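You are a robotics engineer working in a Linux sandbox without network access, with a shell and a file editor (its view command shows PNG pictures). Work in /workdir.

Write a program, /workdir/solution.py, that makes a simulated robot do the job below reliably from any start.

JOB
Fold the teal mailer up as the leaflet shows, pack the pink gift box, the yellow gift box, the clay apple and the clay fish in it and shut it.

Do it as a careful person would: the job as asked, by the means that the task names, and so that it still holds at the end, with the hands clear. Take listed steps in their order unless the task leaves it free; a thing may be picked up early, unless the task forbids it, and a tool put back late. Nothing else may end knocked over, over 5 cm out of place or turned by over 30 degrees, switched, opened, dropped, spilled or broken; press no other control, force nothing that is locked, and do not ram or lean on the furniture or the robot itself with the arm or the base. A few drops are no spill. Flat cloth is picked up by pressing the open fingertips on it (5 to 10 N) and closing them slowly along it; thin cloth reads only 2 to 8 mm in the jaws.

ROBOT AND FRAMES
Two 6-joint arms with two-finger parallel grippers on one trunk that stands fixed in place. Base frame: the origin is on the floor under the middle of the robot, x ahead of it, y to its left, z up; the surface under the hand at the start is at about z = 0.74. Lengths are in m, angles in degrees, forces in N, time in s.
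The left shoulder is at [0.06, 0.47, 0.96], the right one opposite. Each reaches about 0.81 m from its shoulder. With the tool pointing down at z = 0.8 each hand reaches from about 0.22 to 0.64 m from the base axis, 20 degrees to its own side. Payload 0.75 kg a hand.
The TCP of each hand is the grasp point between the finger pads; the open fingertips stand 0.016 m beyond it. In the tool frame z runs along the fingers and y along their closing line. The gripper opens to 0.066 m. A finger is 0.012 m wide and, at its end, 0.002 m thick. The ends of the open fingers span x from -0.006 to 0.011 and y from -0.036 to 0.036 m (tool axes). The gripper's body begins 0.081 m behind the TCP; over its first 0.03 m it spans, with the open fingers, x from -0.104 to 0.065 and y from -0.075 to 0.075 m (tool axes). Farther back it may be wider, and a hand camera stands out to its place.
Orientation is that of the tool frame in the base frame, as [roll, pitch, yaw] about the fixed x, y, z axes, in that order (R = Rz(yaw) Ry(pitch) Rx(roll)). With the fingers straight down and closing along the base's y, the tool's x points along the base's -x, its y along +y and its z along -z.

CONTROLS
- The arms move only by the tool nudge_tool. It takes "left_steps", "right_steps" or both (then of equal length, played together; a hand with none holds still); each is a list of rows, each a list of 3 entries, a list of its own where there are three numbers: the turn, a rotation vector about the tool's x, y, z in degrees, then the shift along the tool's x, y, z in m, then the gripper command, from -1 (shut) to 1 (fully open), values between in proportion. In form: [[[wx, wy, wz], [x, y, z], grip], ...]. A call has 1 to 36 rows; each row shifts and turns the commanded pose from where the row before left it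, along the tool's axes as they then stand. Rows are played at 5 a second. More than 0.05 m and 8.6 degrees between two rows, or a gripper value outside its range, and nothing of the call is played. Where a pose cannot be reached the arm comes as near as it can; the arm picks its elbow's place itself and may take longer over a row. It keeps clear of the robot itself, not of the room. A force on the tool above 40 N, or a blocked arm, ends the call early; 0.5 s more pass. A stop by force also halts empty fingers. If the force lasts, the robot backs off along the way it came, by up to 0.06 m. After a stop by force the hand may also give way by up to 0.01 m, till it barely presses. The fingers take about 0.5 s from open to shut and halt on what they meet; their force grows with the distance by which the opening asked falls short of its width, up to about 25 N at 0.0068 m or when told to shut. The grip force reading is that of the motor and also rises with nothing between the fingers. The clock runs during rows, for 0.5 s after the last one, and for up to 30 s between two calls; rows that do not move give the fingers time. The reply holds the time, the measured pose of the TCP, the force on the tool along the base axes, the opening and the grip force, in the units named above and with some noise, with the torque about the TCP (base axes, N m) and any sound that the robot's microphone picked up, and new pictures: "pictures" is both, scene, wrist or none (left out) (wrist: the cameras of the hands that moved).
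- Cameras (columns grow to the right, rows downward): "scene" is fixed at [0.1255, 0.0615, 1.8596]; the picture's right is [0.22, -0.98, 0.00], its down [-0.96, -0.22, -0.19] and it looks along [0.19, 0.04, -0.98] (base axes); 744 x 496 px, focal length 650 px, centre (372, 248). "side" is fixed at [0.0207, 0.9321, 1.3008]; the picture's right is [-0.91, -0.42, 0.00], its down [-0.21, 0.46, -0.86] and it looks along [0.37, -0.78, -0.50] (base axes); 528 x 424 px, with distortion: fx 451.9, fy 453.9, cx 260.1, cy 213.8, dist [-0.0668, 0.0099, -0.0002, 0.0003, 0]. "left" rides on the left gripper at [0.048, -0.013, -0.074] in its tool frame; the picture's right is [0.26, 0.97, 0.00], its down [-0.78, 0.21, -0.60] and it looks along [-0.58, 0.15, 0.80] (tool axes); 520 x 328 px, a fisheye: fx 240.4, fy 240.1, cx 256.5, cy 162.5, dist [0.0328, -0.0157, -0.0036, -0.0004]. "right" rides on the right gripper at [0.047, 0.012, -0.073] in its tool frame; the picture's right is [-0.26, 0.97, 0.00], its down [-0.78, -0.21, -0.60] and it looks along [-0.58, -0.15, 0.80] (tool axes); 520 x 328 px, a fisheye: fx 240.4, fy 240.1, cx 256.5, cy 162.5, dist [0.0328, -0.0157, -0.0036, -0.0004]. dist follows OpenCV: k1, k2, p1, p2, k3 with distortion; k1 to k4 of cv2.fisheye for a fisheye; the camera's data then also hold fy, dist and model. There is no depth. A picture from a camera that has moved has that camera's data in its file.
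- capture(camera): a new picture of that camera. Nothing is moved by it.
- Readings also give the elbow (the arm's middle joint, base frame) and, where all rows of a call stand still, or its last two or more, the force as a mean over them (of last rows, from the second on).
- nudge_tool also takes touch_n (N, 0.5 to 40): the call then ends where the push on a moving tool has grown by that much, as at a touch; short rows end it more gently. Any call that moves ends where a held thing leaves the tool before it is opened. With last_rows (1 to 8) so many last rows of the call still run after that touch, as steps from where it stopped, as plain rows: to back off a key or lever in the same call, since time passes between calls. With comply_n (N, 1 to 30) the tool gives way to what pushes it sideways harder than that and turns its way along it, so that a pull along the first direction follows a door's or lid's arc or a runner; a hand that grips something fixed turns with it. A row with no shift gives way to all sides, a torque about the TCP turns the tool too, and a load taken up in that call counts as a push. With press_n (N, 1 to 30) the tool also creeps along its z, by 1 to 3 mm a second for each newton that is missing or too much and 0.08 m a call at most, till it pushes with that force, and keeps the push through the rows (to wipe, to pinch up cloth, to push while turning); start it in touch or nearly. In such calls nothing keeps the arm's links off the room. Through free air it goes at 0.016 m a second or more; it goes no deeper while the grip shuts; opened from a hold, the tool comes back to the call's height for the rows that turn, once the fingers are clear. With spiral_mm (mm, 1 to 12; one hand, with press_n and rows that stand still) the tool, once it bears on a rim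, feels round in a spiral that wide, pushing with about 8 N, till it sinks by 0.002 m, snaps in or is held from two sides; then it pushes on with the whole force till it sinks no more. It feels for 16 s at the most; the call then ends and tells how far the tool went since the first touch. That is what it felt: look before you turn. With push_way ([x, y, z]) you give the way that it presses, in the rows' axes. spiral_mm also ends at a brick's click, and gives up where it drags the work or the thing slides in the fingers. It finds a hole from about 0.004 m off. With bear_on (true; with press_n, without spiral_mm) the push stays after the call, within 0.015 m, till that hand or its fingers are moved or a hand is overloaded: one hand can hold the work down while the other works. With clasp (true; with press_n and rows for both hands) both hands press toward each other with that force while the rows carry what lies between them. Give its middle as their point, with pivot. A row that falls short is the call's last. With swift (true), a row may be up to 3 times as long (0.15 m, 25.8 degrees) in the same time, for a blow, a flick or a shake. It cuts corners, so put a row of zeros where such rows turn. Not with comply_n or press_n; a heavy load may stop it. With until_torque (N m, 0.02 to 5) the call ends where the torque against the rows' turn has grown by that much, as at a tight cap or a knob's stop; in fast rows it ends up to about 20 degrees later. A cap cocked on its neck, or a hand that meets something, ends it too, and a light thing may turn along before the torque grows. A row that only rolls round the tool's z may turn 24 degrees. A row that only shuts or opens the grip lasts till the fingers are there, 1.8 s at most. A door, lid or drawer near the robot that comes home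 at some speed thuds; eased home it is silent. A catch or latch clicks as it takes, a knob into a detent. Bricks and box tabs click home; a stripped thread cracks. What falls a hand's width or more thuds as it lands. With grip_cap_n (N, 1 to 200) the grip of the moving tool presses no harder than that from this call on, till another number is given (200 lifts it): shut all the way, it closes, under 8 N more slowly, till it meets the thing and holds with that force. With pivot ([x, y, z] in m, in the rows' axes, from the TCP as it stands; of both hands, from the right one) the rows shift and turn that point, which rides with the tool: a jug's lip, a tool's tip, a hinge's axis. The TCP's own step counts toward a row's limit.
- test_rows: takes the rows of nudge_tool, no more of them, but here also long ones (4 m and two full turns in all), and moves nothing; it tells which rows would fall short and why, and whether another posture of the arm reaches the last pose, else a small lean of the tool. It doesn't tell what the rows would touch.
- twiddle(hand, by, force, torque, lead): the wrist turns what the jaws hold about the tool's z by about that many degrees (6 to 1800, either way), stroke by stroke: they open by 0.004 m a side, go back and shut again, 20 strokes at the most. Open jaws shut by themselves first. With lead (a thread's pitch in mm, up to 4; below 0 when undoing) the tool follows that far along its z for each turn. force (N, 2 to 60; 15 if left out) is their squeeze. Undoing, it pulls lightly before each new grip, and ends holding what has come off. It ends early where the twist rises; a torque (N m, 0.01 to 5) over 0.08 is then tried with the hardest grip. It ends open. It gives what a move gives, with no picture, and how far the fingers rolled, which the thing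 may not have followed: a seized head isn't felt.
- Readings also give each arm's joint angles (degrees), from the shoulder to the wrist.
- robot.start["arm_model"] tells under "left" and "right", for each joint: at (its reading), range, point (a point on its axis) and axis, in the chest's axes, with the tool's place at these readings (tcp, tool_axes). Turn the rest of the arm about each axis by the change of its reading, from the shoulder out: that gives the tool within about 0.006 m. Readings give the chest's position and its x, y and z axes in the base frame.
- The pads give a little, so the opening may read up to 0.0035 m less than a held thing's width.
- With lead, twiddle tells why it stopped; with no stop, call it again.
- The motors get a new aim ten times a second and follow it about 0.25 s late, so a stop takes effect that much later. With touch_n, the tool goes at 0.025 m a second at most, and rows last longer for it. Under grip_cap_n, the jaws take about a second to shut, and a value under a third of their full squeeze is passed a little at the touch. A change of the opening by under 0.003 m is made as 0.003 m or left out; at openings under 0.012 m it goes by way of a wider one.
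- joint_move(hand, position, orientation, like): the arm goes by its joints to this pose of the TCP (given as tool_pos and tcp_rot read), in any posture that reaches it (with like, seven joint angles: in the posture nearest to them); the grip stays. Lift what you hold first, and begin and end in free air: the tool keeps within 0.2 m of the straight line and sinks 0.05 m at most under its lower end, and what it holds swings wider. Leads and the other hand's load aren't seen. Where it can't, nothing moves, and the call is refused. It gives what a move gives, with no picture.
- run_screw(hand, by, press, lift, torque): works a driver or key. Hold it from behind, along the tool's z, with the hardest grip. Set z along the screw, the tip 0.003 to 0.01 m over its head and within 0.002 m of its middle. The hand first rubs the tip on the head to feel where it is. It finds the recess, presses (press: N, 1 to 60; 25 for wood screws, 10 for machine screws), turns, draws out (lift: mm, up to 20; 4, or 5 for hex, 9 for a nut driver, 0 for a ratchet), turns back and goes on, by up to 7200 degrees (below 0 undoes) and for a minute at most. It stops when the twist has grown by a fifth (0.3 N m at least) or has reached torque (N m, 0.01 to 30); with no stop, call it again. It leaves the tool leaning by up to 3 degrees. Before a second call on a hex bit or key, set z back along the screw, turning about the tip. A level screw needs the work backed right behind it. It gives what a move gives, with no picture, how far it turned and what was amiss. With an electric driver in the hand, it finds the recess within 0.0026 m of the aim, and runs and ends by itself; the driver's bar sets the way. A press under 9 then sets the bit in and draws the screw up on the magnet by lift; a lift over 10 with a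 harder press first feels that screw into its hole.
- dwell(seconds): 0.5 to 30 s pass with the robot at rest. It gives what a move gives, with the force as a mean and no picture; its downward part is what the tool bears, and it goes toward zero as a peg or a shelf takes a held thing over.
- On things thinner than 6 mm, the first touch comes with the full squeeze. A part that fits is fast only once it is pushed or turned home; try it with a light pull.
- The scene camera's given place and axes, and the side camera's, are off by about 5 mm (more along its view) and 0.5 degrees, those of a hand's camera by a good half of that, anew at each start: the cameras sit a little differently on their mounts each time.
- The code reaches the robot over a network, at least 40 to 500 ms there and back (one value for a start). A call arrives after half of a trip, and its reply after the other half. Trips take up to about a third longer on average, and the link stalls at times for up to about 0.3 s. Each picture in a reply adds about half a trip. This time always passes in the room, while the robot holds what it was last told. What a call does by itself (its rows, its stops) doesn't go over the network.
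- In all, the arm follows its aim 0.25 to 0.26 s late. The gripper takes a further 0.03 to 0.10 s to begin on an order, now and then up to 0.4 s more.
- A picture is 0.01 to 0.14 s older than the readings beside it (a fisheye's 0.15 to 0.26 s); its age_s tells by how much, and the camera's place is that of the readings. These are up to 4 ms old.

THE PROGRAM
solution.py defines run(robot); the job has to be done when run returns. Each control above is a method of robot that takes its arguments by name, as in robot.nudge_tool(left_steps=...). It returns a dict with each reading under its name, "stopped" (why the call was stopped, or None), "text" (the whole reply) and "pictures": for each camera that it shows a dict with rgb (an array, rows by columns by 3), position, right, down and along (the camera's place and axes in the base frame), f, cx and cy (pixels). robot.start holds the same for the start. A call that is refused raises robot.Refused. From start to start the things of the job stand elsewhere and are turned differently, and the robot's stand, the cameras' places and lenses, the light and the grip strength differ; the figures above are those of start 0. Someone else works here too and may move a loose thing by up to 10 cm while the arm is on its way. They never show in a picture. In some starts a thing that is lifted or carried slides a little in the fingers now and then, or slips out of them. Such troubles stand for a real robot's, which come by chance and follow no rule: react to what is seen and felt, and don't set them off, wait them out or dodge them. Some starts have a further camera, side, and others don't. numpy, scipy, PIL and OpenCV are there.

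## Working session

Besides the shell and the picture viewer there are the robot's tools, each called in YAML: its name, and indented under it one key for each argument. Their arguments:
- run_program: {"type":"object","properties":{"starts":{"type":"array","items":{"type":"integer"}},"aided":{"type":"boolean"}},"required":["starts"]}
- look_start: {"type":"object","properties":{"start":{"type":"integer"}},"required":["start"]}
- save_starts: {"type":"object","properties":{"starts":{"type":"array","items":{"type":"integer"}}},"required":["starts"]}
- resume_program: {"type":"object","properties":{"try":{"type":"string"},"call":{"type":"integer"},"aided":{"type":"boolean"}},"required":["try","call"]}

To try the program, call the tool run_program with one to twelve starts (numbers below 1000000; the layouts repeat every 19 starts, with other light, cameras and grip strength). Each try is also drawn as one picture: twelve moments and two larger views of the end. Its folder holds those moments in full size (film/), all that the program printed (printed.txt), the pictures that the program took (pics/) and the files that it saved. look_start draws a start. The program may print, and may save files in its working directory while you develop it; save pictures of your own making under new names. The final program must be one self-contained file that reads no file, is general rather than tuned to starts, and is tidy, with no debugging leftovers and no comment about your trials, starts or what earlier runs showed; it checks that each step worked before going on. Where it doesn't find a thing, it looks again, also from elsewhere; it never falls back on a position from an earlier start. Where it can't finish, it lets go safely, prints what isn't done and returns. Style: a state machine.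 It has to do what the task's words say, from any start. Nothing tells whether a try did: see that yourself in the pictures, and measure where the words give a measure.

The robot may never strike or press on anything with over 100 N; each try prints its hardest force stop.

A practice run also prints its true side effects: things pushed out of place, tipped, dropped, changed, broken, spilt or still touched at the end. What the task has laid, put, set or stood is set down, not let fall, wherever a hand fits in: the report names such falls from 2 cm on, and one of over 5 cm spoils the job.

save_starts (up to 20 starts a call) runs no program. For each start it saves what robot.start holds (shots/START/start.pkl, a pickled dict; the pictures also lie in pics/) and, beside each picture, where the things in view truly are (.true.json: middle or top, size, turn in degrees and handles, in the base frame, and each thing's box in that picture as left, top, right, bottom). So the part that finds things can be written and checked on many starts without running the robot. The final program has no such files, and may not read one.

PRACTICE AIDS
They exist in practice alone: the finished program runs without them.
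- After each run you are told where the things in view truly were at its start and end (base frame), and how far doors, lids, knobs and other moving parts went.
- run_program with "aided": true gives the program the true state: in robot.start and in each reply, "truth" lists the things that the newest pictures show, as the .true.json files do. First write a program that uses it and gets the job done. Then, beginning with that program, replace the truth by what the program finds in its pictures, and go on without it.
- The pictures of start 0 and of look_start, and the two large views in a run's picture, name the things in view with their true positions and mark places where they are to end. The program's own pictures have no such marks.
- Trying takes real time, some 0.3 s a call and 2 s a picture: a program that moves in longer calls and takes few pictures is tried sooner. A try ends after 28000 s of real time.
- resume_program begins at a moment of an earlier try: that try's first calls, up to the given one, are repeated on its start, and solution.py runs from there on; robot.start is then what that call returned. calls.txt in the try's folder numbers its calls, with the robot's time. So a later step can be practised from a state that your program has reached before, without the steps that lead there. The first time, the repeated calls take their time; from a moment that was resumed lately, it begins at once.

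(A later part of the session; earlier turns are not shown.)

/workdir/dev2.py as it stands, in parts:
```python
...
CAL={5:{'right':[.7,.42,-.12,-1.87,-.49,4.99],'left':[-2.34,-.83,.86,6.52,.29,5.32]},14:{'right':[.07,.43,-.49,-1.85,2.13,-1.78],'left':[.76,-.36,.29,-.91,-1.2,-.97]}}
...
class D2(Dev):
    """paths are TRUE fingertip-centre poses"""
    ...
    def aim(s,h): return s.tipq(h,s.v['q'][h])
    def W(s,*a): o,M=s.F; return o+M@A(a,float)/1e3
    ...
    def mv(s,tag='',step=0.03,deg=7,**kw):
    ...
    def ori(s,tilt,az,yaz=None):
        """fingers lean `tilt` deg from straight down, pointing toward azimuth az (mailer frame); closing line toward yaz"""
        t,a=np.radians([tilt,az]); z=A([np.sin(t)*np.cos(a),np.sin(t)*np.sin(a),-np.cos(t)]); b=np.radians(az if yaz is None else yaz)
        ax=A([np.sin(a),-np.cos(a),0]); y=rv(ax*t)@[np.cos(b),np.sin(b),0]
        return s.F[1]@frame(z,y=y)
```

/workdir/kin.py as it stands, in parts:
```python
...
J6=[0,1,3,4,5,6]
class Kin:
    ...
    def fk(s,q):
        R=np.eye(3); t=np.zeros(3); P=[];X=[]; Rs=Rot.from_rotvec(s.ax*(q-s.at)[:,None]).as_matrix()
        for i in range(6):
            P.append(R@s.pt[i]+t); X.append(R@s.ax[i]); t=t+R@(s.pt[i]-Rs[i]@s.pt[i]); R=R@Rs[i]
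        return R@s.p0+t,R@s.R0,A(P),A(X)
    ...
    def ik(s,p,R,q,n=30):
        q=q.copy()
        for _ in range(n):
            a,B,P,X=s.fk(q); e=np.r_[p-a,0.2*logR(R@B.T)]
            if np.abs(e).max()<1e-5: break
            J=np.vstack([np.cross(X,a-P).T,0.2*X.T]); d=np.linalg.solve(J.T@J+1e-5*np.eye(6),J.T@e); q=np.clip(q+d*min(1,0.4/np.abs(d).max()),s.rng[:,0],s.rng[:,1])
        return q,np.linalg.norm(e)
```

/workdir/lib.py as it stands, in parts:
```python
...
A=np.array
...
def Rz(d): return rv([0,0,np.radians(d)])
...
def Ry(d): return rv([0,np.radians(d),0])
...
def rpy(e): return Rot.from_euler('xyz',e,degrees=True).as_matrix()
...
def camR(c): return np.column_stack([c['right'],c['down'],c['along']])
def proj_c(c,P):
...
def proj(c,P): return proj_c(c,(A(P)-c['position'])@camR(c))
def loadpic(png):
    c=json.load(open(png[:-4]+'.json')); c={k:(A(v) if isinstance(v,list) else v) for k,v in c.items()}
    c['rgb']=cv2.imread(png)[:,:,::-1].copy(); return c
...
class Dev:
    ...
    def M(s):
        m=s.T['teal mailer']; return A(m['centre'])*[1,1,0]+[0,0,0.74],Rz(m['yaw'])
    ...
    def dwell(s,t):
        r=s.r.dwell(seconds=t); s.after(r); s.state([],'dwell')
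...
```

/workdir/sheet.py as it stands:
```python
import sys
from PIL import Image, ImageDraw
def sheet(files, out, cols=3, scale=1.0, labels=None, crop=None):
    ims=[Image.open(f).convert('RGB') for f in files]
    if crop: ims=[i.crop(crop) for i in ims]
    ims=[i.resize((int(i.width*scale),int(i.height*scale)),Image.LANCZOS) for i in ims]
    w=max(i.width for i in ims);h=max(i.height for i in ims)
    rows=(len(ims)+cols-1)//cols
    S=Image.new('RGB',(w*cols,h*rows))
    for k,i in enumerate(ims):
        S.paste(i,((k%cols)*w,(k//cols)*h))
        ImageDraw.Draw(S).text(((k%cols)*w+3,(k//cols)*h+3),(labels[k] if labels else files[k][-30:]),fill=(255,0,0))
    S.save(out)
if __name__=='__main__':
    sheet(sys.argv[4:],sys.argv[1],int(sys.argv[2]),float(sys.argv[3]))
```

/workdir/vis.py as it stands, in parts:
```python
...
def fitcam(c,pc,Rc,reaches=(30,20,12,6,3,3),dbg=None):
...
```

```bash
cd /workdir
cat > solution.py <<'E'
import sys; sys.path.insert(0,'/workdir')
from dev2 import *
def run(robot):
    d=D2(robot,14); d.F=d.M(); W=d.W
    RL=d.ori(25,20,180); RR=d.ori(22,90,90)
    f=lambda v,z:W(60,v,z)+RR@[0,-0.034,0]*-1*-1
    RR=d.ori(22,90,90); f=lambda v,z:W(60,v,z)+RR@[0,0.034,0]
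    d.mv('a',left=[(W(-60,45,40),d.ori(35,-20,90),-1)],right=[(f(-128,80),RR,1)])
    d.mv('dn',left=[(W(-60,45,3),),(None,None,None,[0,0,-10])],step=0.005); d.cap('scene')
    d.mv('a',right=[(f(-128,20),RR,1,[0,0,0])])
    d.mv('dn',right=[(f(-126,0),),(None,None,None,[0,0,-3])],step=0.005)
    d.mv('in',right=[(f(-117,0),),(None,None,None,[0,4,-1])],step=0.003); d.cap('right')
    d.mv('up',right=[(f(-116,8),None,None,[0,4,0]),(f(-112,14),None,None,[0,2,0])],step=0.002); d.cap('right')
    def arc(a,r=48): a=np.radians(a); return f(-59-r*np.cos(a)-1.5*np.sin(a),1.5+r*np.sin(a)-1.5*np.cos(a))
    d.mv('arc',right=[(arc(25),None,None,[0,0,0]),(arc(45),)],step=0.004); d.cap('right')
    for a,b in((45,10),(70,20),(90,30),(110,40),(130,50),(150,60)):
        d.mv('arc',right=[(arc(x),) for x in np.arange(b,a+1,10)]+[(arc(a),)],step=0.008); d.cap('right')
        d.mv('back',right=[(arc(x),) for x in np.arange(a,b,-10)]+[(arc(b),)],step=0.008); d.cap('right')
    d.dwell(5); d.dwell(20); d.cap('scene')
E
```

```text
(no output)
```

run_program:
  starts: [14]
  aided: true

```text
start 14: the program ran to its end; ended at 102 s after 38 calls; force stops 0; side effects: mailer is still touched; picture: runs/009_start14/film.png
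truly, at the start (base frame, m): teal mailer middle [0.339, 0.064, 0.741], turned -83.0 degrees; pink gift box middle [0.525, -0.199, 0.749], turned 72.0 degrees; teal mailer inside top [0.343, 0.064, 0.743], turned -83.0 degrees; yellow gift box middle [0.371, -0.387, 0.749], turned -4.0 degrees; clay apple middle [0.308, 0.327, 0.749], turned -77.0 degrees; clay fish middle [0.536, 0.374, 0.75], turned 1.0 degrees; teal mailer left back ear middle [0.413, 0.189, 0.741], turned to 0.0 degrees (shut 90.0, open 0.0); teal mailer left inner wall middle [0.318, 0.251, 0.741], turned to 0.0 degrees (shut 90.0, open 0.0); teal mailer left wall top middle [0.321, 0.219, 0.741], turned to 0.0 degrees (shut 90.0, open 0.0); teal mailer left outer wall middle [0.325, 0.186, 0.741], turned to -0.0 degrees (shut 90.0, open 0.0); teal mailer left lid wing middle [0.503, 0.187, 0.741], turned to 0.0 degrees (shut 90.0, open 0.0); teal mailer right front ear middle [0.266, -0.062, 0.741], turned to -0.0 degrees (shut 90.0, open 0.0); teal mailer right outer wall middle [0.353, -0.059, 0.741], turned to -0.0 degrees (shut 90.0, open 0.0); teal mailer right wall top middle [0.357, -0.091, 0.741], turned to 0.0 degrees (shut 90.0, open 0.0); teal mailer back wall middle [0.427, 0.074, 0.741], turned to -0.0 degrees (shut 90.0, open 0.0); teal mailer right inner wall middle [0.36, -0.123, 0.741], turned to 0.0 degrees (shut 90.0, open 0.0)
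truly, at the end (base frame, m): teal mailer middle [0.34, 0.063, 0.741], turned -84.0 degrees; pink gift box middle [0.525, -0.199, 0.749], turned 72.0 degrees; teal mailer inside top [0.344, 0.064, 0.743], turned -84.0 degrees; yellow gift box middle [0.371, -0.387, 0.749], turned -4.0 degrees; clay apple middle [0.308, 0.327, 0.749], turned -77.0 degrees; clay fish middle [0.536, 0.374, 0.75], turned 1.0 degrees; teal mailer left back ear middle [0.413, 0.188, 0.742], turned to 0.0 degrees (shut 90.0, open 0.0); teal mailer left outer wall middle [0.326, 0.185, 0.741], turned to 0.0 degrees (shut 90.0, open 0.0); teal mailer back wall middle [0.428, 0.073, 0.741], turned to 0.0 degrees (shut 90.0, open 0.0); teal mailer left wall top middle [0.322, 0.218, 0.742], turned to -0.0 degrees (shut 90.0, open 0.0); teal mailer left inner wall middle [0.319, 0.25, 0.742], turned to -0.0 degrees (shut 90.0, open 0.0); teal mailer right front ear middle [0.266, -0.062, 0.742], turned to -0.0 degrees (shut 90.0, open 0.0); teal mailer left lid wing middle [0.504, 0.186, 0.741], turned to 0.0 degrees (shut 90.0, open 0.0); teal mailer front wall middle [0.252, 0.053, 0.742], turned to -0.0 degrees (shut 90.0, open 0.0); teal mailer right outer wall middle [0.354, -0.059, 0.742], turned to -0.0 degrees (shut 90.0, open 0.0); teal mailer left front ear middle [0.24, 0.169, 0.741], turned to 0.0 degrees (shut 90.0, open 0.0)
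truly, parts that move: teal mailer left back ear turns from 90 (shut) to 0 (open) degrees: 0 at the start, 0 to 0 on the way, 0 at the end; teal mailer left inner wall turns from 90 (shut) to 0 (open) degrees: 0 at the start, 0 to 0 on the way, -0 at the end; teal mailer left wall top turns from 90 (shut) to 0 (open) degrees: 0 at the start, 0 to 0 on the way, -0 at the end; teal mailer left outer wall turns from 90 (shut) to 0 (open) degrees: -0 at the start, -0 to -0 on the way, 0 at the end; teal mailer left lid wing turns from 90 (shut) to 0 (open) degrees: 0 at the start, 0 to 0 on the way, 0 at the end; teal mailer right front ear turns from 90 (shut) to 0 (open) degrees: -0 at the start, -0 to -0 on the way, -0 at the end; teal mailer right outer wall turns from 90 (shut) to 0 (open) degrees: -0 at the start, -0 to -0 on the way, -0 at the end; teal mailer right wall top turns from 90 (shut) to 0 (open) degrees: 0 at the start, 0 to 0 on the way, -0 at the end
```

```bash
cd /workdir; ./lg; ./pv right 4 0.7
```

```text
/workdir/runs/009_start14
1 a L[-60,45,42] e[0.4,0.1,2.1] F[-1,-2,-1] w0 q4=43 R[60,-95,93] e[0.3,1.1,0.7] F[-1,1,-1] w66 q4=51 | M[0.339,0.064,0.741] y-83 t0  
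2 dn L[-59,46,7] e[0.9,1.5,4.4] F[-1,-3,16] w0 q4=40 | M[0.339,0.063,0.741] y-83 t0  
IKFAIL right a 0.005735012328678399 [ 76.  35.  91. -28.  49. 175.]
IKFAIL right a 0.011549797481282372 [ 76.  38.  91. -29.  47. 175.]
4 a R[58,-94,64] e[-2.4,2.8,31.4] F[-1,0,3] w66 q4=47 | M[0.339,0.063,0.741] y-83 t0  ["right hand out of reach, approached as far as the arm can: row 2 (row 2: the arm would meet the robot's body; short by 0.011 m and 1.0 degrees)"]
IKFAIL right dn 0.0019357056308535459 [ 76.  39.  91. -29.  46. 175.]
IKFAIL right dn 0.00290937363853156 [ 76.  39.  91. -29.  45. 175.]
IKFAIL right dn 0.0038865488069690815 [ 76.  40.  91. -30.  45. 175.]
IKFAIL right dn 0.004866926784924684 [ 76.  40.  91. -30.  44. 175.]
IKFAIL right dn 0.004866926784924637 [ 76.  40.  91. -30.  44. 175.]
5 dn R[58,-94,63] e[-1.6,0.5,50.2] F[-1,0,3] w66 q4=47 | M[0.339,0.063,0.741] y-83 t0  ["right hand out of reach, approached as far as the arm can: row 1 (row 1: the arm would meet the robot's body; short by 0.01 m and 1.0 degrees)"]
6 in R[63,-80,59] e[2.8,5.8,46.2] F[3,-1,-1] w66 q4=48 | M[0.339,0.063,0.741] y-83 t0  
8 up R[62,-76,73] e[1.9,4.6,46.5] F[-1,1,-2] w66 q4=49 | M[0.339,0.063,0.741] y-83 t0  
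10 arc R[63,-62,92] e[3.1,0.7,45.1] F[-3,1,-2] w66 q4=52 | M[0.339,0.063,0.741] y-83 t0  
12 arc R[62,-61,92] e[2.3,1.1,45.0] F[-6,3,-2] w66 q4=52 | M[0.34,0.063,0.741] y-83 t0  
14 back R[62,-73,69] e[2.2,1.7,47.8] F[6,-2,-1] w66 q4=48 | M[0.34,0.063,0.741] y-83 t0  
16 arc R[64,-45,105] e[4.4,0.7,45.8] F[3,-2,-2] w66 q4=54 | M[0.34,0.063,0.741] y-83 t0  
18 back R[62,-71,77] e[2.2,2.0,47.6] F[1,-1,-2] w66 q4=50 | M[0.34,0.063,0.741] y-84 t0  
20 arc R[64,-29,107] e[4.2,0.3,45.0] F[-2,0,-1] w66 q4=54 | M[0.34,0.063,0.741] y-84 t0  
22 back R[61,-70,84] e[1.2,0.3,47.4] F[3,-2,0] w66 q4=51 | M[0.34,0.063,0.741] y-84 t0  
24 arc R[64,-13,106] e[4.3,-0.1,45.8] F[-2,2,0] w66 q4=55 | M[0.34,0.063,0.741] y-84 t0  
26 back R[64,-65,89] e[4.2,0.4,45.1] F[6,-3,-2] w66 q4=52 | M[0.34,0.063,0.741] y-84 t0  
28 arc R[64,2,97] e[4.3,-0.6,44.6] F[3,-3,0] w66 q4=54 | M[0.34,0.063,0.741] y-84 t0  
30 back R[62,-58,94] e[1.7,1.2,43.9] F[-1,0,-2] w66 q4=52 | M[0.34,0.063,0.741] y-84 t0  
32 arc R[63,13,82] e[2.9,-0.6,43.0] F[-8,5,-1] w66 q4=52 | M[0.34,0.063,0.741] y-84 t0  
34 back R[61,-51,100] e[0.6,1.6,45.0] F[-3,0,0] w66 q4=53 | M[0.34,0.063,0.741] y-84 t0  
36 dwell | M[0.34,0.063,0.741] y-84 t0  
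37 dwell | M[0.34,0.063,0.741] y-84 t0  
```

```bash
cd /workdir; cat > hand.py <<'E'
from dev2 import *
def box(x,y,z): return A([[a,b,c] for a in x for b in y for c in z],float)
def hand_parts(w):
    """convex parts, mm, tool axes, origin at TCP"""
    P=[]
    for s in(1,-1):
        y=w/2
        P.append(np.vstack([box((-3.5,8.5),(s*y,s*(y+2)),(16,)),box((-23,28),(s*y,s*(y+25)),(-50,-60))]))
        P.append(box((-18,20),(s*(y+2),s*(y+22)),(-60,-81)))
    P.append(box((-32,22),(-75,75),(-81,-90))); P.append(box((-32,-10),(-75,75),(-90,-111)))
    P.append(box((-30,25),(-25,25),(-90,-135)))
    P.append(box((-21,21),(-21,21),(-23,0))@Ry(25).T+[-82.5,0,-104])
    P.append(box((-70,-30),(-15,15),(-110,-130)))
    P.append(box((36,65),(-25,25),(-68,-95)))
    P.append(box((-28,28),(-32,32),(-135,-215)))
    return [p/1e3 for p in P]
if __name__=='__main__':
    H=pickle.load(open('runs/003_start5/hist.pkl','rb')); st=pickle.load(open('shots/5/start.pkl','rb')); K=Kin(st,'right'); ims=[]
    from vis import fitcam
    c0=loadpic('runs/002_start5/pics/008_scene.png'); o=A([.337,.062,.74]); M=Rz(-95); f=fitcam(c0,M.T@(c0['position']-o),M.T@camR(c0)); print(M@f['p']+o-c0['position'])
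    for n,fn in((7,8),(9,10),(12,13),(14,15)):
        c=loadpic('runs/003_start5/pics/%03d_scene.png'%fn); l=H[n]['last']
        q=K.ik(A(l['right_tool_pos']),rpy(l['right_tcp_rot']),np.radians(l['right_joint angles'])[J6])[0]+np.radians(CAL[5]['right']); p,R,_,_=K.fk(q)
        pr=lambda P:proj_c(c,(P-o-M@f['p'])@(M@f['R']))
        im=cv2.resize((255*(c['rgb']/255.)**.55).astype(np.uint8),None,fx=2,fy=2,interpolation=cv2.INTER_CUBIC)
        for P in hand_parts(l['right_grip_width']*1e3):
            cv2.polylines(im,[cv2.convexHull((pr(P@R.T+p)*2).astype(np.int32))],True,(255,0,0),1)
        u,v=(pr(p+R@[0,0,-.07])*2).astype(int); im=cv2.copyMakeBorder(im,300,300,300,300,0); ims.append(im[v+300-250:v+300+220,u+300-200:u+300+230])
    cv2.imwrite('view/a.png',np.hstack(ims)[:,:,::-1])
    for z in(.80,.833,.86):
        d=camR(c0)@[0,(368-248)/c0['f'],1]; print(z,c0['position']+d*(z-c0['position'][2])/d[2])
E
python3 hand.py; python3 -c "
from lib import *
for s in (2,3,8):
    c=loadpic(f'shots/{s}/pics/000_side.png'); im=cv2.resize((255*(c['rgb']/255.)**.55).astype(np.uint8),None,fx=1.2,fy=1.2)
    for x,z in((.16,.833),(.16,.78),(.17,.74)):
        cv2.polylines(im,[(proj(c,[[x,y,z] for y in np.linspace(-.6,.6,30)])*1.2).astype(np.int32)],False,(255,0,0),1)
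    cv2.imwrite(f'view/t{s}.png',im[:,:,::-1])
"; python3 sheet.py view/b.png 3 1 view/t{2,3,8}.png
```

```text
[-4.72712331e-03 -9.15777680e-05 -1.09759980e-02]
0.8 [0.18531335 0.06210983 0.8       ]
0.833 [0.18248178 0.06211592 0.833     ]
0.86 [0.18016505 0.0621209  0.86      ]
```

View /workdir/view/a.png

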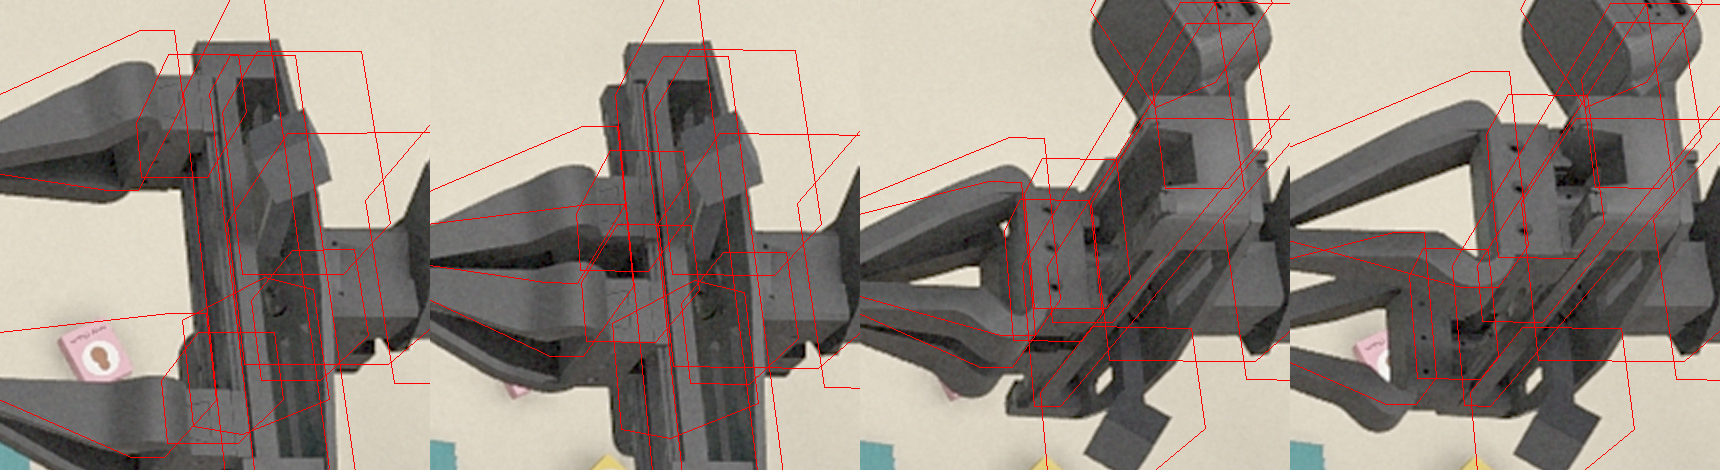

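View /workdir/view/b.png

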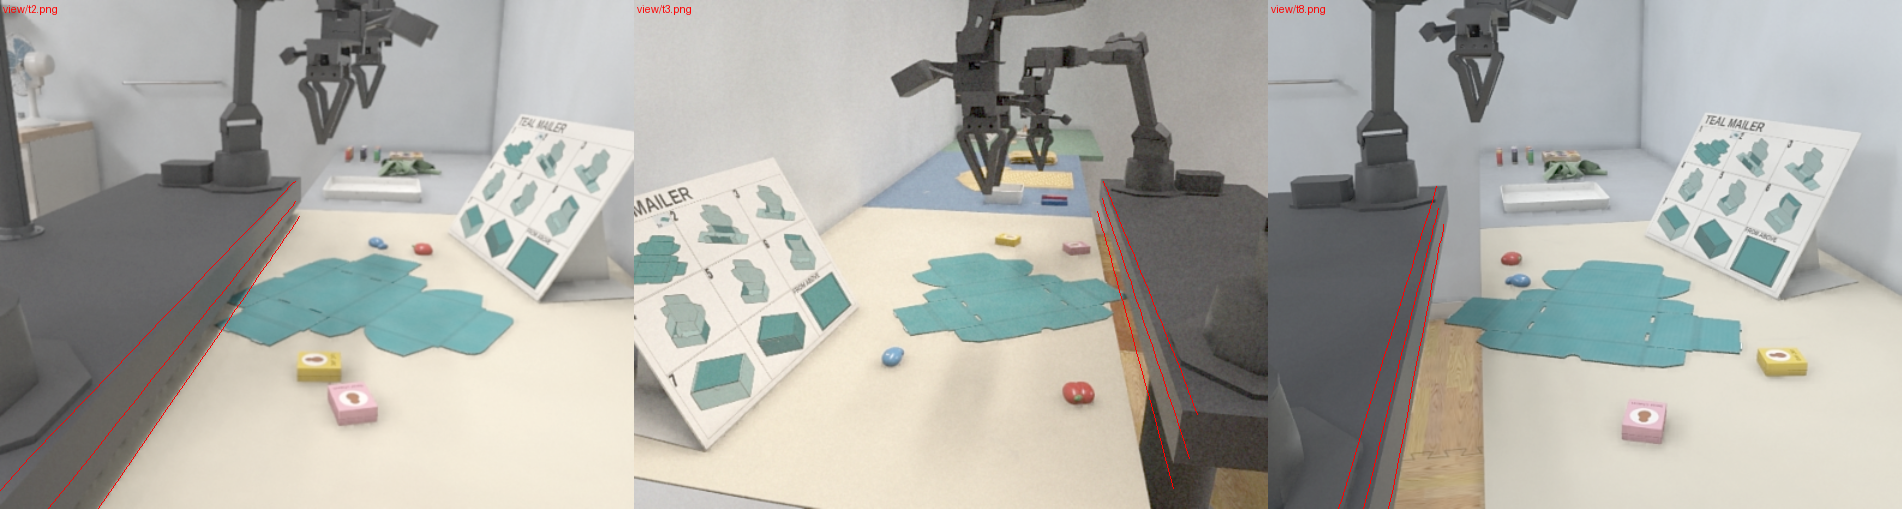

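```bash
cd /workdir
cat > solution.py <<'E'
import sys; sys.path.insert(0,'/workdir')
from dev2 import *
def run(robot):
    d=D2(robot,14); d.F=d.M(); W=d.W
    d.mv('a',left=[(W(-30,50,40),d.ori(25,0,180),-1)],right=[(W(200,0,150),)])
    d.mv('dn',left=[(W(-30,50,3),),(None,None,None,[0,0,-8])],step=0.005)
    d.mv('drag',left=[(W(-30,120,3),)],step=0.008); d.cap('scene'); d.F=d.M()
    d.mv('up',left=[(None,None,None,[0,0,0]),(d.aim('left')[0]+[0,0,.03],),(W(-70,40,30),d.ori(30,0,180))],step=0.01)
    d.mv('dn',left=[(W(-70,40,3),),(None,None,None,[0,0,-10])],step=0.005); d.F=d.M()
    RR=d.ori(22,110,90); f=lambda v,z:W(70,v,z)+RR@[0,0.034,0]
    d.mv('a',right=[(f(-128,60),RR,1),(f(-128,20),)])
    d.mv('dn',right=[(f(-126,0),),(None,None,None,[0,0,-3])],step=0.005)
    d.mv('in',right=[(f(-117,0),),(None,None,None,[0,4,-1])],step=0.003); d.cap('right')
    d.mv('up',right=[(f(-116,8),None,None,[0,4,0]),(f(-112,14),None,None,[0,2,0])],step=0.002); d.cap('right')
    def arc(a,r=48): a=np.radians(a); return f(-59-r*np.cos(a)-1.5*np.sin(a),1.5+r*np.sin(a)-1.5*np.cos(a))
    d.mv('arc',right=[(arc(25,52),None,None,[0,0,0]),(arc(45),)],step=0.004); d.cap('right')
    for a,b in((45,10),(70,20),(90,30),(110,40),(130,50),(150,60)):
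        d.mv('arc',right=[(arc(x),) for x in np.arange(b,a+1,10)]+[(arc(a),)],step=0.008); d.cap('right')
        d.mv('back',right=[(arc(x),) for x in np.arange(a,b,-10)]+[(arc(b),)],step=0.008); d.cap('right')
    d.dwell(5); d.dwell(20); d.cap('scene')
E
```

```text
(no output)
```

run_program:
  starts: [14]
  aided: true

```text
start 14: the program ran to its end; ended at 113 s after 41 calls; force stops 0; side effects: mailer is still touched; picture: runs/010_start14/film.png
truly, at the start (base frame, m): teal mailer middle [0.339, 0.064, 0.741], turned -83.0 degrees; pink gift box middle [0.525, -0.199, 0.749], turned 72.0 degrees; teal mailer inside top [0.343, 0.064, 0.743], turned -83.0 degrees; yellow gift box middle [0.371, -0.387, 0.749], turned -4.0 degrees; clay apple middle [0.308, 0.327, 0.749], turned -77.0 degrees; clay fish middle [0.536, 0.374, 0.75], turned 1.0 degrees; teal mailer left back ear middle [0.413, 0.189, 0.741], turned to 0.0 degrees (shut 90.0, open 0.0); teal mailer left inner wall middle [0.318, 0.251, 0.741], turned to 0.0 degrees (shut 90.0, open 0.0); teal mailer left wall top middle [0.321, 0.219, 0.741], turned to 0.0 degrees (shut 90.0, open 0.0); teal mailer left outer wall middle [0.325, 0.186, 0.741], turned to -0.0 degrees (shut 90.0, open 0.0); teal mailer left lid wing middle [0.503, 0.187, 0.741], turned to 0.0 degrees (shut 90.0, open 0.0); teal mailer right front ear middle [0.266, -0.062, 0.741], turned to -0.0 degrees (shut 90.0, open 0.0); teal mailer right outer wall middle [0.353, -0.059, 0.741], turned to -0.0 degrees (shut 90.0, open 0.0); teal mailer right wall top middle [0.357, -0.091, 0.741], turned to 0.0 degrees (shut 90.0, open 0.0); teal mailer back wall middle [0.427, 0.074, 0.741], turned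 to -0.0 degrees (shut 90.0, open 0.0); teal mailer right inner wall middle [0.36, -0.123, 0.741], turned to 0.0 degrees (shut 90.0, open 0.0)
truly, at the end (base frame, m): teal mailer middle [0.395, 0.059, 0.741], turned -83.0 degrees; pink gift box middle [0.525, -0.199, 0.749], turned 72.0 degrees; teal mailer inside top [0.399, 0.06, 0.743], turned -83.0 degrees; yellow gift box middle [0.371, -0.387, 0.749], turned -4.0 degrees; clay apple middle [0.308, 0.327, 0.749], turned -77.0 degrees; clay fish middle [0.536, 0.374, 0.75], turned 1.0 degrees; teal mailer left outer wall middle [0.381, 0.181, 0.742], turned to 0.0 degrees (shut 90.0, open 0.0); teal mailer left back ear middle [0.468, 0.185, 0.742], turned to 0.0 degrees (shut 90.0, open 0.0); teal mailer right front ear middle [0.322, -0.066, 0.742], turned to 0.0 degrees (shut 90.0, open 0.0); teal mailer left wall top middle [0.377, 0.214, 0.742], turned to -0.0 degrees (shut 90.0, open 0.0); teal mailer back wall middle [0.483, 0.07, 0.741], turned to 0.0 degrees (shut 90.0, open 0.0); teal mailer front wall middle [0.307, 0.049, 0.742], turned to 0.0 degrees (shut 90.0, open 0.0); teal mailer right outer wall middle [0.409, -0.063, 0.742], turned to -0.0 degrees (shut 90.0, open 0.0); teal mailer left inner wall middle [0.373, 0.246, 0.742], turned to -0.0 degrees (shut 90.0, open 0.0); teal mailer right wall top middle [0.413, -0.096, 0.742], turned to 0.0 degrees (shut 90.0, open 0.0); teal mailer left front ear middle [0.295, 0.164, 0.742], turned to 0.0 degrees (shut 90.0, open 0.0)
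truly, parts that move: teal mailer left back ear turns from 90 (shut) to 0 (open) degrees: 0 at the start, 0 to 0 on the way, 0 at the end; teal mailer left inner wall turns from 90 (shut) to 0 (open) degrees: 0 at the start, 0 to 0 on the way, -0 at the end; teal mailer left wall top turns from 90 (shut) to 0 (open) degrees: 0 at the start, 0 to 0 on the way, -0 at the end; teal mailer left outer wall turns from 90 (shut) to 0 (open) degrees: -0 at the start, -0 to -0 on the way, 0 at the end; teal mailer left lid wing turns from 90 (shut) to 0 (open) degrees: 0 at the start, 0 to 0 on the way, 0 at the end; teal mailer right front ear turns from 90 (shut) to 0 (open) degrees: -0 at the start, -0 to -0 on the way, 0 at the end; teal mailer right outer wall turns from 90 (shut) to 0 (open) degrees: -0 at the start, -0 to -0 on the way, -0 at the end; teal mailer right wall top turns from 90 (shut) to 0 (open) degrees: 0 at the start, 0 to 0 on the way, 0 at the end
```

```bash
cd /workdir; ./lg; ./pv right 4 0.7
```

```text
/workdir/runs/010_start14
1 a L[-29,53,42] e[1.1,2.9,2.1] F[2,1,-2] w0 q4=31 R[200,2,151] e[-0.5,2.4,1.4] F[-2,2,-1] w66 q4=70 | M[0.339,0.064,0.741] y-83 t0  
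2 dn L[-31,51,4] e[-0.6,1.4,1.1] F[-2,-4,11] w0 q4=28 | M[0.339,0.064,0.741] y-83 t0  
3 drag L[-18,103,4] e[12.0,-16.9,1.2] F[-1,-8,13] w0 q4=37 | M[0.389,0.057,0.742] y-85 t0  
5 up L[-69,41,31] e[1.4,1.0,0.8] F[1,1,-1] w0 q4=33 | M[0.393,0.06,0.741] y-84 t0  
6 dn L[-70,40,4] e[-0.1,0.3,1.1] F[0,-1,12] w0 q4=31 | M[0.393,0.059,0.741] y-85 t0  
7 a R[70,-96,34] e[-1.2,-0.1,1.9] F[2,-1,0] w66 q4=33 | M[0.393,0.059,0.741] y-85 t0  
8 dn R[70,-94,12] e[-0.8,-0.2,0.0] F[0,0,3] w66 q4=30 | M[0.393,0.059,0.741] y-85 t0  
9 in R[71,-86,13] e[0.4,-0.9,0.8] F[5,-4,0] w66 q4=31 | M[0.394,0.059,0.741] y-84 t0  
11 up R[72,-78,26] e[0.7,2.1,-0.4] F[-2,1,-2] w66 q4=32 | M[0.395,0.059,0.741] y-83 t0  
13 arc R[71,-63,45] e[0.5,-0.9,-1.6] F[0,-1,-2] w66 q4=35 | M[0.395,0.059,0.741] y-83 t0  
15 arc R[72,-62,45] e[1.2,-0.2,-1.4] F[0,0,-1] w66 q4=35 | M[0.395,0.059,0.741] y-83 t0  
17 back R[69,-73,22] e[-1.4,1.7,1.6] F[2,-2,-1] w66 q4=31 | M[0.395,0.059,0.741] y-83 t0  
19 arc R[71,-46,60] e[0.4,-1.3,1.5] F[6,-5,0] w66 q4=38 | M[0.395,0.059,0.741] y-83 t0  
21 back R[70,-71,30] e[-0.8,2.0,1.2] F[-1,1,-1] w66 q4=32 | M[0.395,0.059,0.741] y-83 t0  
23 arc R[72,-30,60] e[0.9,-0.9,-1.6] F[0,-1,-1] w66 q4=38 | M[0.395,0.059,0.741] y-83 t0  
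25 back R[71,-68,38] e[0.2,1.7,1.9] F[1,-1,0] w66 q4=34 | M[0.395,0.059,0.741] y-83 t0  
27 arc R[71,-11,59] e[0.4,0.9,-0.3] F[-2,1,-1] w66 q4=39 | M[0.395,0.059,0.741] y-83 t0  
29 back R[69,-64,45] e[-1.5,1.1,2.1] F[0,0,-1] w66 q4=34 | M[0.395,0.059,0.741] y-83 t0  
31 arc R[71,3,52] e[0.3,0.5,1.0] F[-1,-1,1] w66 q4=39 | M[0.395,0.059,0.741] y-83 t0  
33 back R[70,-58,50] e[-0.9,0.9,0.4] F[-4,2,-2] w66 q4=35 | M[0.395,0.059,0.741] y-83 t0  
35 arc R[68,13,38] e[-2.4,-0.4,-0.9] F[-7,3,-1] w66 q4=38 | M[0.395,0.059,0.741] y-83 t0  
37 back R[69,-51,56] e[-1.5,1.2,1.4] F[-2,2,-1] w66 q4=36 | M[0.395,0.059,0.741] y-83 t0  
39 dwell | M[0.395,0.059,0.741] y-83 t0  
40 dwell | M[0.395,0.059,0.741] y-83 t0  
```

```bash
cd /workdir
python3 - <<'E'
s=open('solution.py').read()
s=s.replace("(W(-70,40,30),d.ori(30,0,180))","(W(-50,20,30),d.ori(25,0,90),1)").replace("W(-70,40,3),),(None,None,None,[0,0,-10])","W(-50,20,3),),(None,None,None,[0,0,-12])")
s=s.replace("f(-117,0)","f(-116,0)").replace("[0,4,-1]","[0,5,-1]").replace("(f(-116,8),None,None,[0,4,0]),(f(-112,14)","(f(-115,8),None,None,[0,4,0]),(f(-112,14)")
open('solution.py','w').write(s)
E
```

```text
(no output)
```

run_program:
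  starts: [14]
  aided: true

```text
start 14: the program ran to its end; ended at 115 s after 41 calls; force stops 0; side effects: mailer is still touched; picture: runs/011_start14/film.png
truly, at the start (base frame, m): teal mailer middle [0.339, 0.064, 0.741], turned -83.0 degrees; pink gift box middle [0.525, -0.199, 0.749], turned 72.0 degrees; teal mailer inside top [0.343, 0.064, 0.743], turned -83.0 degrees; yellow gift box middle [0.371, -0.387, 0.749], turned -4.0 degrees; clay apple middle [0.308, 0.327, 0.749], turned -77.0 degrees; clay fish middle [0.536, 0.374, 0.75], turned 1.0 degrees; teal mailer left back ear middle [0.413, 0.189, 0.741], turned to 0.0 degrees (shut 90.0, open 0.0); teal mailer left inner wall middle [0.318, 0.251, 0.741], turned to 0.0 degrees (shut 90.0, open 0.0); teal mailer left wall top middle [0.321, 0.219, 0.741], turned to 0.0 degrees (shut 90.0, open 0.0); teal mailer left outer wall middle [0.325, 0.186, 0.741], turned to -0.0 degrees (shut 90.0, open 0.0); teal mailer left lid wing middle [0.503, 0.187, 0.741], turned to 0.0 degrees (shut 90.0, open 0.0); teal mailer right front ear middle [0.266, -0.062, 0.741], turned to -0.0 degrees (shut 90.0, open 0.0); teal mailer right outer wall middle [0.353, -0.059, 0.741], turned to -0.0 degrees (shut 90.0, open 0.0); teal mailer right wall top middle [0.357, -0.091, 0.741], turned to 0.0 degrees (shut 90.0, open 0.0); teal mailer back wall middle [0.427, 0.074, 0.741], turned to -0.0 degrees (shut 90.0, open 0.0); teal mailer right inner wall middle [0.36, -0.123, 0.741], turned to 0.0 degrees (shut 90.0, open 0.0)
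truly, at the end (base frame, m): teal mailer middle [0.396, 0.059, 0.741], turned -83.0 degrees; pink gift box middle [0.525, -0.199, 0.749], turned 72.0 degrees; teal mailer inside top [0.4, 0.059, 0.743], turned -83.0 degrees; yellow gift box middle [0.371, -0.387, 0.749], turned -4.0 degrees; clay apple middle [0.308, 0.327, 0.749], turned -77.0 degrees; clay fish middle [0.536, 0.374, 0.75], turned 1.0 degrees; teal mailer left outer wall middle [0.381, 0.181, 0.742], turned to 0.0 degrees (shut 90.0, open 0.0); teal mailer right front ear middle [0.323, -0.067, 0.742], turned to 0.0 degrees (shut 90.0, open 0.0); teal mailer back wall middle [0.484, 0.069, 0.741], turned to -0.0 degrees (shut 90.0, open 0.0); teal mailer left back ear middle [0.469, 0.184, 0.742], turned to 0.0 degrees (shut 90.0, open 0.0); teal mailer right outer wall middle [0.41, -0.063, 0.741], turned to -0.0 degrees (shut 90.0, open 0.0); teal mailer left wall top middle [0.377, 0.214, 0.742], turned to -0.0 degrees (shut 90.0, open 0.0); teal mailer front wall middle [0.308, 0.048, 0.742], turned to 1.2 degrees (shut 90.0, open 0.0); teal mailer left front ear middle [0.295, 0.164, 0.742], turned to 0.0 degrees (shut 90.0, open 0.0); teal mailer right wall top middle [0.414, -0.096, 0.741], turned to -0.0 degrees (shut 90.0, open 0.0); teal mailer left inner wall middle [0.373, 0.246, 0.742], turned to -0.0 degrees (shut 90.0, open 0.0)
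truly, parts that move: teal mailer left back ear turns from 90 (shut) to 0 (open) degrees: 0 at the start, 0 to 0 on the way, 0 at the end; teal mailer left inner wall turns from 90 (shut) to 0 (open) degrees: 0 at the start, 0 to 0 on the way, -0 at the end; teal mailer left wall top turns from 90 (shut) to 0 (open) degrees: 0 at the start, 0 to 0 on the way, -0 at the end; teal mailer left outer wall turns from 90 (shut) to 0 (open) degrees: -0 at the start, -0 to -0 on the way, 0 at the end; teal mailer left lid wing turns from 90 (shut) to 0 (open) degrees: 0 at the start, 0 to 0 on the way, 0 at the end; teal mailer right front ear turns from 90 (shut) to 0 (open) degrees: -0 at the start, -0 to -0 on the way, 0 at the end; teal mailer right outer wall turns from 90 (shut) to 0 (open) degrees: -0 at the start, -0 to 0.1 on the way, -0 at the end; teal mailer right wall top turns from 90 (shut) to 0 (open) degrees: 0 at the start, 0 to 0 on the way, -0 at the end
```

```bash
cd /workdir; ./lg; ./pv right 4 0.7
```

```text
/workdir/runs/011_start14
1 a L[-28,51,42] e[1.5,1.4,2.1] F[1,0,-1] w0 q4=31 R[200,1,152] e[-0.3,1.1,1.6] F[1,-1,-2] w66 q4=70 | M[0.339,0.064,0.741] y-83 t0  
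2 dn L[-30,52,4] e[0.3,2.3,1.1] F[0,-2,9] w0 q4=27 | M[0.339,0.063,0.741] y-84 t0  
3 drag L[-18,104,4] e[12.3,-16.5,1.4] F[-5,-11,18] w0 q4=37 | M[0.388,0.057,0.741] y-84 t0  
5 up L[-50,23,31] e[0.2,3.0,1.0] F[2,1,-3] w66 q4=33 | M[0.392,0.059,0.742] y-84 t0  
6 dn L[-49,22,7] e[0.6,2.4,3.7] F[2,2,15] w66 q4=30 | M[0.394,0.058,0.741] y-84 t0  
7 a R[69,-96,34] e[-1.7,0.1,2.5] F[0,0,0] w66 q4=31 | M[0.394,0.058,0.741] y-84 t0  
8 dn R[70,-94,12] e[-0.8,-0.3,0.1] F[2,-2,1] w66 q4=29 | M[0.394,0.058,0.741] y-84 t0  
9 in R[67,-87,13] e[-3.4,-2.7,1.2] F[-3,-1,-2] w66 q4=30 | M[0.396,0.059,0.741] y-83 t0  
11 up R[72,-78,26] e[0.8,2.4,0.4] F[-2,1,-2] w66 q4=32 | M[0.396,0.059,0.741] y-83 t0 fw=1 
13 arc R[70,-63,46] e[-0.9,-0.8,-0.7] F[-2,1,-2] w66 q4=34 | M[0.396,0.059,0.741] y-83 t0 fw=1 
15 arc R[72,-63,44] e[1.3,-1.1,-2.1] F[0,-1,-2] w66 q4=34 | M[0.396,0.059,0.741] y-83 t0 fw=1 
17 back R[72,-74,21] e[1.0,0.9,0.3] F[3,-2,-1] w66 q4=31 | M[0.396,0.059,0.741] y-83 t0 fw=1 
19 arc R[72,-47,59] e[0.9,-1.7,0.6] F[2,-2,1] w66 q4=36 | M[0.396,0.059,0.741] y-83 t0 fw=1 
21 back R[70,-71,30] e[-0.6,1.4,1.6] F[-1,2,-2] w66 q4=32 | M[0.396,0.059,0.741] y-83 t0 fw=1 
23 arc R[71,-30,62] e[0.3,-1.6,0.7] F[6,-4,-1] w66 q4=38 | M[0.396,0.059,0.741] y-83 t0 fw=1 
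25 back R[70,-68,38] e[-0.6,1.5,1.6] F[-3,1,0] w66 q4=33 | M[0.396,0.059,0.741] y-83 t0 fw=1 
27 arc R[72,-13,59] e[0.8,-0.8,-0.5] F[-1,1,-1] w66 q4=39 | M[0.396,0.059,0.741] y-83 t0 fw=1 
29 back R[72,-66,44] e[1.7,-0.7,0.6] F[4,-2,-1] w66 q4=34 | M[0.396,0.059,0.741] y-83 t0 fw=1 
31 arc R[73,2,50] e[2.3,-0.9,-0.8] F[-1,0,-1] w66 q4=38 | M[0.396,0.059,0.741] y-83 t0 fw=1 
33 back R[71,-59,49] e[0.2,0.0,0.1] F[-4,2,-2] w66 q4=34 | M[0.396,0.059,0.741] y-83 t0 fw=1 
35 arc R[71,11,39] e[0.4,-2.6,0.1] F[1,-3,0] w66 q4=38 | M[0.396,0.059,0.741] y-83 t0 fw=1 
37 back R[72,-51,56] e[0.8,1.2,1.4] F[-4,3,-1] w66 q4=35 | M[0.396,0.059,0.741] y-83 t0 fw=1 
39 dwell | M[0.396,0.059,0.741] y-83 t0 fw=1 
40 dwell | M[0.396,0.059,0.741] y-83 t0 fw=1 
```

```bash
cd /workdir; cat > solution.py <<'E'
import sys; sys.path.insert(0,'/workdir')
from dev2 import *
def run(robot):
    d=D2(robot,14,('011',6)); d.F=d.M(); W=d.W
    RR=d.ori(30,95,90); f=lambda v,z:W(50,v,z)+RR@[0,0.034,0]
    d.mv('a',right=[(f(-128,60),RR,1),(f(-128,20),)])
    d.mv('dn',right=[(f(-126,0),),(None,None,None,[0,0,-6])],step=0.005)
    d.mv('in',right=[(f(-118,0),),(None,None,None,[0,8,-6])],step=0.003); d.cap('right')
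    d.mv('in',right=[(f(-115,0),),(None,None,None,[0,10,-4])],step=0.003); d.cap('right')
    for v,z in((-114,3),(-113,6),(-112,10),(-109,15)):
        d.mv('up',right=[(f(v,z),None,None,[0,8,0])],step=0.003)
    d.cap('right')
    def arc(a,r=48): a=np.radians(a); return f(-59-r*np.cos(a)-1.5*np.sin(a),1.5+r*np.sin(a)-1.5*np.cos(a))
    d.mv('arc',right=[(arc(25,52),None,None,[0,0,0]),(arc(45),)],step=0.004); d.cap('right')
    if d.T['front wall']['now']<20: return
    for a,b in((45,10),(70,20),(90,30),(110,40),(130,50),(150,60)):
        d.mv('arc',right=[(arc(x),) for x in np.arange(b,a+1,10)]+[(arc(a),)],step=0.008); d.cap('right')
        d.mv('back',right=[(arc(x),) for x in np.arange(a,b,-10)]+[(arc(b),)],step=0.008); d.cap('right')
    d.dwell(5); d.dwell(20); d.cap('scene')
E
```

```text
(no output)
```

resume_program:
  try: "011_start14"
  call: 6
  aided: true

```text
start 14: the program ran to its end; ended at 38 s after 13 calls; force stops 0; side effects: mailer is still touched; picture: runs/012_start14/film.png
truly, at the start (base frame, m): teal mailer middle [0.339, 0.064, 0.741], turned -83.0 degrees; pink gift box middle [0.525, -0.199, 0.749], turned 72.0 degrees; teal mailer inside top [0.343, 0.064, 0.743], turned -83.0 degrees; yellow gift box middle [0.371, -0.387, 0.749], turned -4.0 degrees; clay apple middle [0.308, 0.327, 0.749], turned -77.0 degrees; clay fish middle [0.536, 0.374, 0.75], turned 1.0 degrees; teal mailer left back ear middle [0.413, 0.189, 0.741], turned to 0.0 degrees (shut 90.0, open 0.0); teal mailer left inner wall middle [0.318, 0.251, 0.741], turned to 0.0 degrees (shut 90.0, open 0.0); teal mailer left wall top middle [0.321, 0.219, 0.741], turned to 0.0 degrees (shut 90.0, open 0.0); teal mailer left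 outer wall middle [0.325, 0.186, 0.741], turned to -0.0 degrees (shut 90.0, open 0.0); teal mailer left lid wing middle [0.503, 0.187, 0.741], turned to 0.0 degrees (shut 90.0, open 0.0); teal mailer right front ear middle [0.266, -0.062, 0.741], turned to -0.0 degrees (shut 90.0, open 0.0); teal mailer right outer wall middle [0.353, -0.059, 0.741], turned to -0.0 degrees (shut 90.0, open 0.0); teal mailer right wall top middle [0.357, -0.091, 0.741], turned to 0.0 degrees (shut 90.0, open 0.0); teal mailer back wall middle [0.427, 0.074, 0.741], turned to -0.0 degrees (shut 90.0, open 0.0); teal mailer right inner wall middle [0.36, -0.123, 0.741], turned to 0.0 degrees (shut 90.0, open 0.0)
truly, at the end (base frame, m): teal mailer middle [0.399, 0.059, 0.741], turned -81.0 degrees; pink gift box middle [0.525, -0.199, 0.749], turned 72.0 degrees; teal mailer inside top [0.403, 0.06, 0.743], turned -81.0 degrees; yellow gift box middle [0.371, -0.387, 0.749], turned -4.0 degrees; clay apple middle [0.308, 0.327, 0.749], turned -77.0 degrees; clay fish middle [0.536, 0.374, 0.75], turned 1.0 degrees; teal mailer left outer wall middle [0.38, 0.181, 0.742], turned to 0.0 degrees (shut 90.0, open 0.0); teal mailer front wall middle [0.311, 0.046, 0.741], turned to 0.0 degrees (shut 90.0, open 0.0); teal mailer right front ear middle [0.33, -0.069, 0.742], turned to 0.0 degrees (shut 90.0, open 0.0); teal mailer back wall middle [0.486, 0.072, 0.742], turned to 0.0 degrees (shut 90.0, open 0.0); teal mailer left back ear middle [0.467, 0.187, 0.742], turned to 0.0 degrees (shut 90.0, open 0.0); teal mailer left wall top middle [0.375, 0.213, 0.742], turned to -0.0 degrees (shut 90.0, open 0.0); teal mailer left front ear middle [0.295, 0.161, 0.742], turned to 0.0 degrees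 (shut 90.0, open 0.0); teal mailer right outer wall middle [0.417, -0.063, 0.742], turned to 0.0 degrees (shut 90.0, open 0.0); teal mailer left inner wall middle [0.37, 0.245, 0.742], turned to -0.0 degrees (shut 90.0, open 0.0); teal mailer right wall top middle [0.422, -0.095, 0.742], turned to -0.0 degrees (shut 90.0, open 0.0)
truly, parts that move: teal mailer left back ear turns from 90 (shut) to 0 (open) degrees: 0 at the start, 0 to 0 on the way, 0 at the end; teal mailer left inner wall turns from 90 (shut) to 0 (open) degrees: 0 at the start, 0 to 0 on the way, -0 at the end; teal mailer left wall top turns from 90 (shut) to 0 (open) degrees: 0 at the start, 0 to 0 on the way, -0 at the end; teal mailer left outer wall turns from 90 (shut) to 0 (open) degrees: -0 at the start, -0 to -0 on the way, 0 at the end; teal mailer left lid wing turns from 90 (shut) to 0 (open) degrees: 0 at the start, 0 to 0 on the way, 0 at the end; teal mailer right front ear turns from 90 (shut) to 0 (open) degrees: -0 at the start, -0 to -0 on the way, 0 at the end; teal mailer right outer wall turns from 90 (shut) to 0 (open) degrees: -0 at the start, -0 to 0.1 on the way, 0 at the end; teal mailer right wall top turns from 90 (shut) to 0 (open) degrees: 0 at the start, 0 to 0 on the way, -0 at the end
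```

```bash
cd /workdir; ./lg; ./pv right 4 0.7 "" 1
```

```text
/workdir/runs/012_start14
IKFAIL right a 0.02116753987460671 [ 73.  34.  90. -37.  47. 175.]
IKFAIL right a 0.029220841054684685 [ 73.  36.  91. -39.  45. 175.]
IKFAIL right a 0.0374887640853963 [ 73.  39.  91. -41.  43. 175.]
7 a R[50,-98,39] e[-0.8,1.4,2.4] F[-1,0,0] w66 q4=40 | M[0.394,0.058,0.741] y-84 t0  
IKFAIL right dn 0.0017493183167543469 [ 73.  40.  91. -41.  42. 175.]
IKFAIL right dn 0.0035040333686772313 [ 73.  40.  91. -42.  42. 175.]
IKFAIL right dn 0.005263072752150018 [ 73.  41.  91. -42.  41. 175.]
IKFAIL right dn 0.007025288436973657 [ 73.  41.  91. -42.  41. 175.]
IKFAIL right dn 0.007025288436973775 [ 73.  41.  91. -42.  41. 175.]
8 dn R[50,-96,16] e[-0.2,0.2,-0.9] F[2,-1,7] w65 q4=39 | M[0.394,0.058,0.741] y-84 t0  
9 in R[46,-93,17] e[-4.4,-4.6,0.5] F[-2,-3,1] w66 q4=38 | M[0.395,0.058,0.741] y-84 t0  
11 in R[46,-87,18] e[-3.9,-1.4,0.8] F[-1,-5,-1] w66 q4=38 | M[0.399,0.059,0.741] y-81 t0  
13 up R[53,-72,26] e[3.0,13.0,6.3] F[3,-2,0] w66 q4=39 | M[0.399,0.059,0.741] y-81 t0  
14 up R[54,-71,28] e[3.1,12.9,5.4] F[0,0,-1] w66 q4=39 | M[0.399,0.059,0.741] y-81 t0  
15 up R[51,-70,32] e[0.6,12.0,5.2] F[-3,1,-4] w66 q4=39 | M[0.399,0.059,0.741] y-81 t0  
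16 up R[53,-68,36] e[2.9,11.0,3.9] F[3,-2,-1] w66 q4=40 | M[0.399,0.059,0.741] y-81 t0  
18 arc R[51,-65,50] e[0.3,-0.9,-1.5] F[3,0,-1] w66 q4=42 | M[0.399,0.059,0.741] y-81 t0  
```

```bash
cd /workdir; python3 - <<'E'
from sheet import sheet
import glob
fs=sorted(glob.glob('runs/008*/pics/*right.png'))[1:5]+sorted(glob.glob('runs/011*/pics/*right.png'))[1:3]+sorted(glob.glob('runs/012*/pics/*right.png'))[-4:-2]
sheet(fs,'view/a.png',4,0.9)
E
```

```text
(no output)
```

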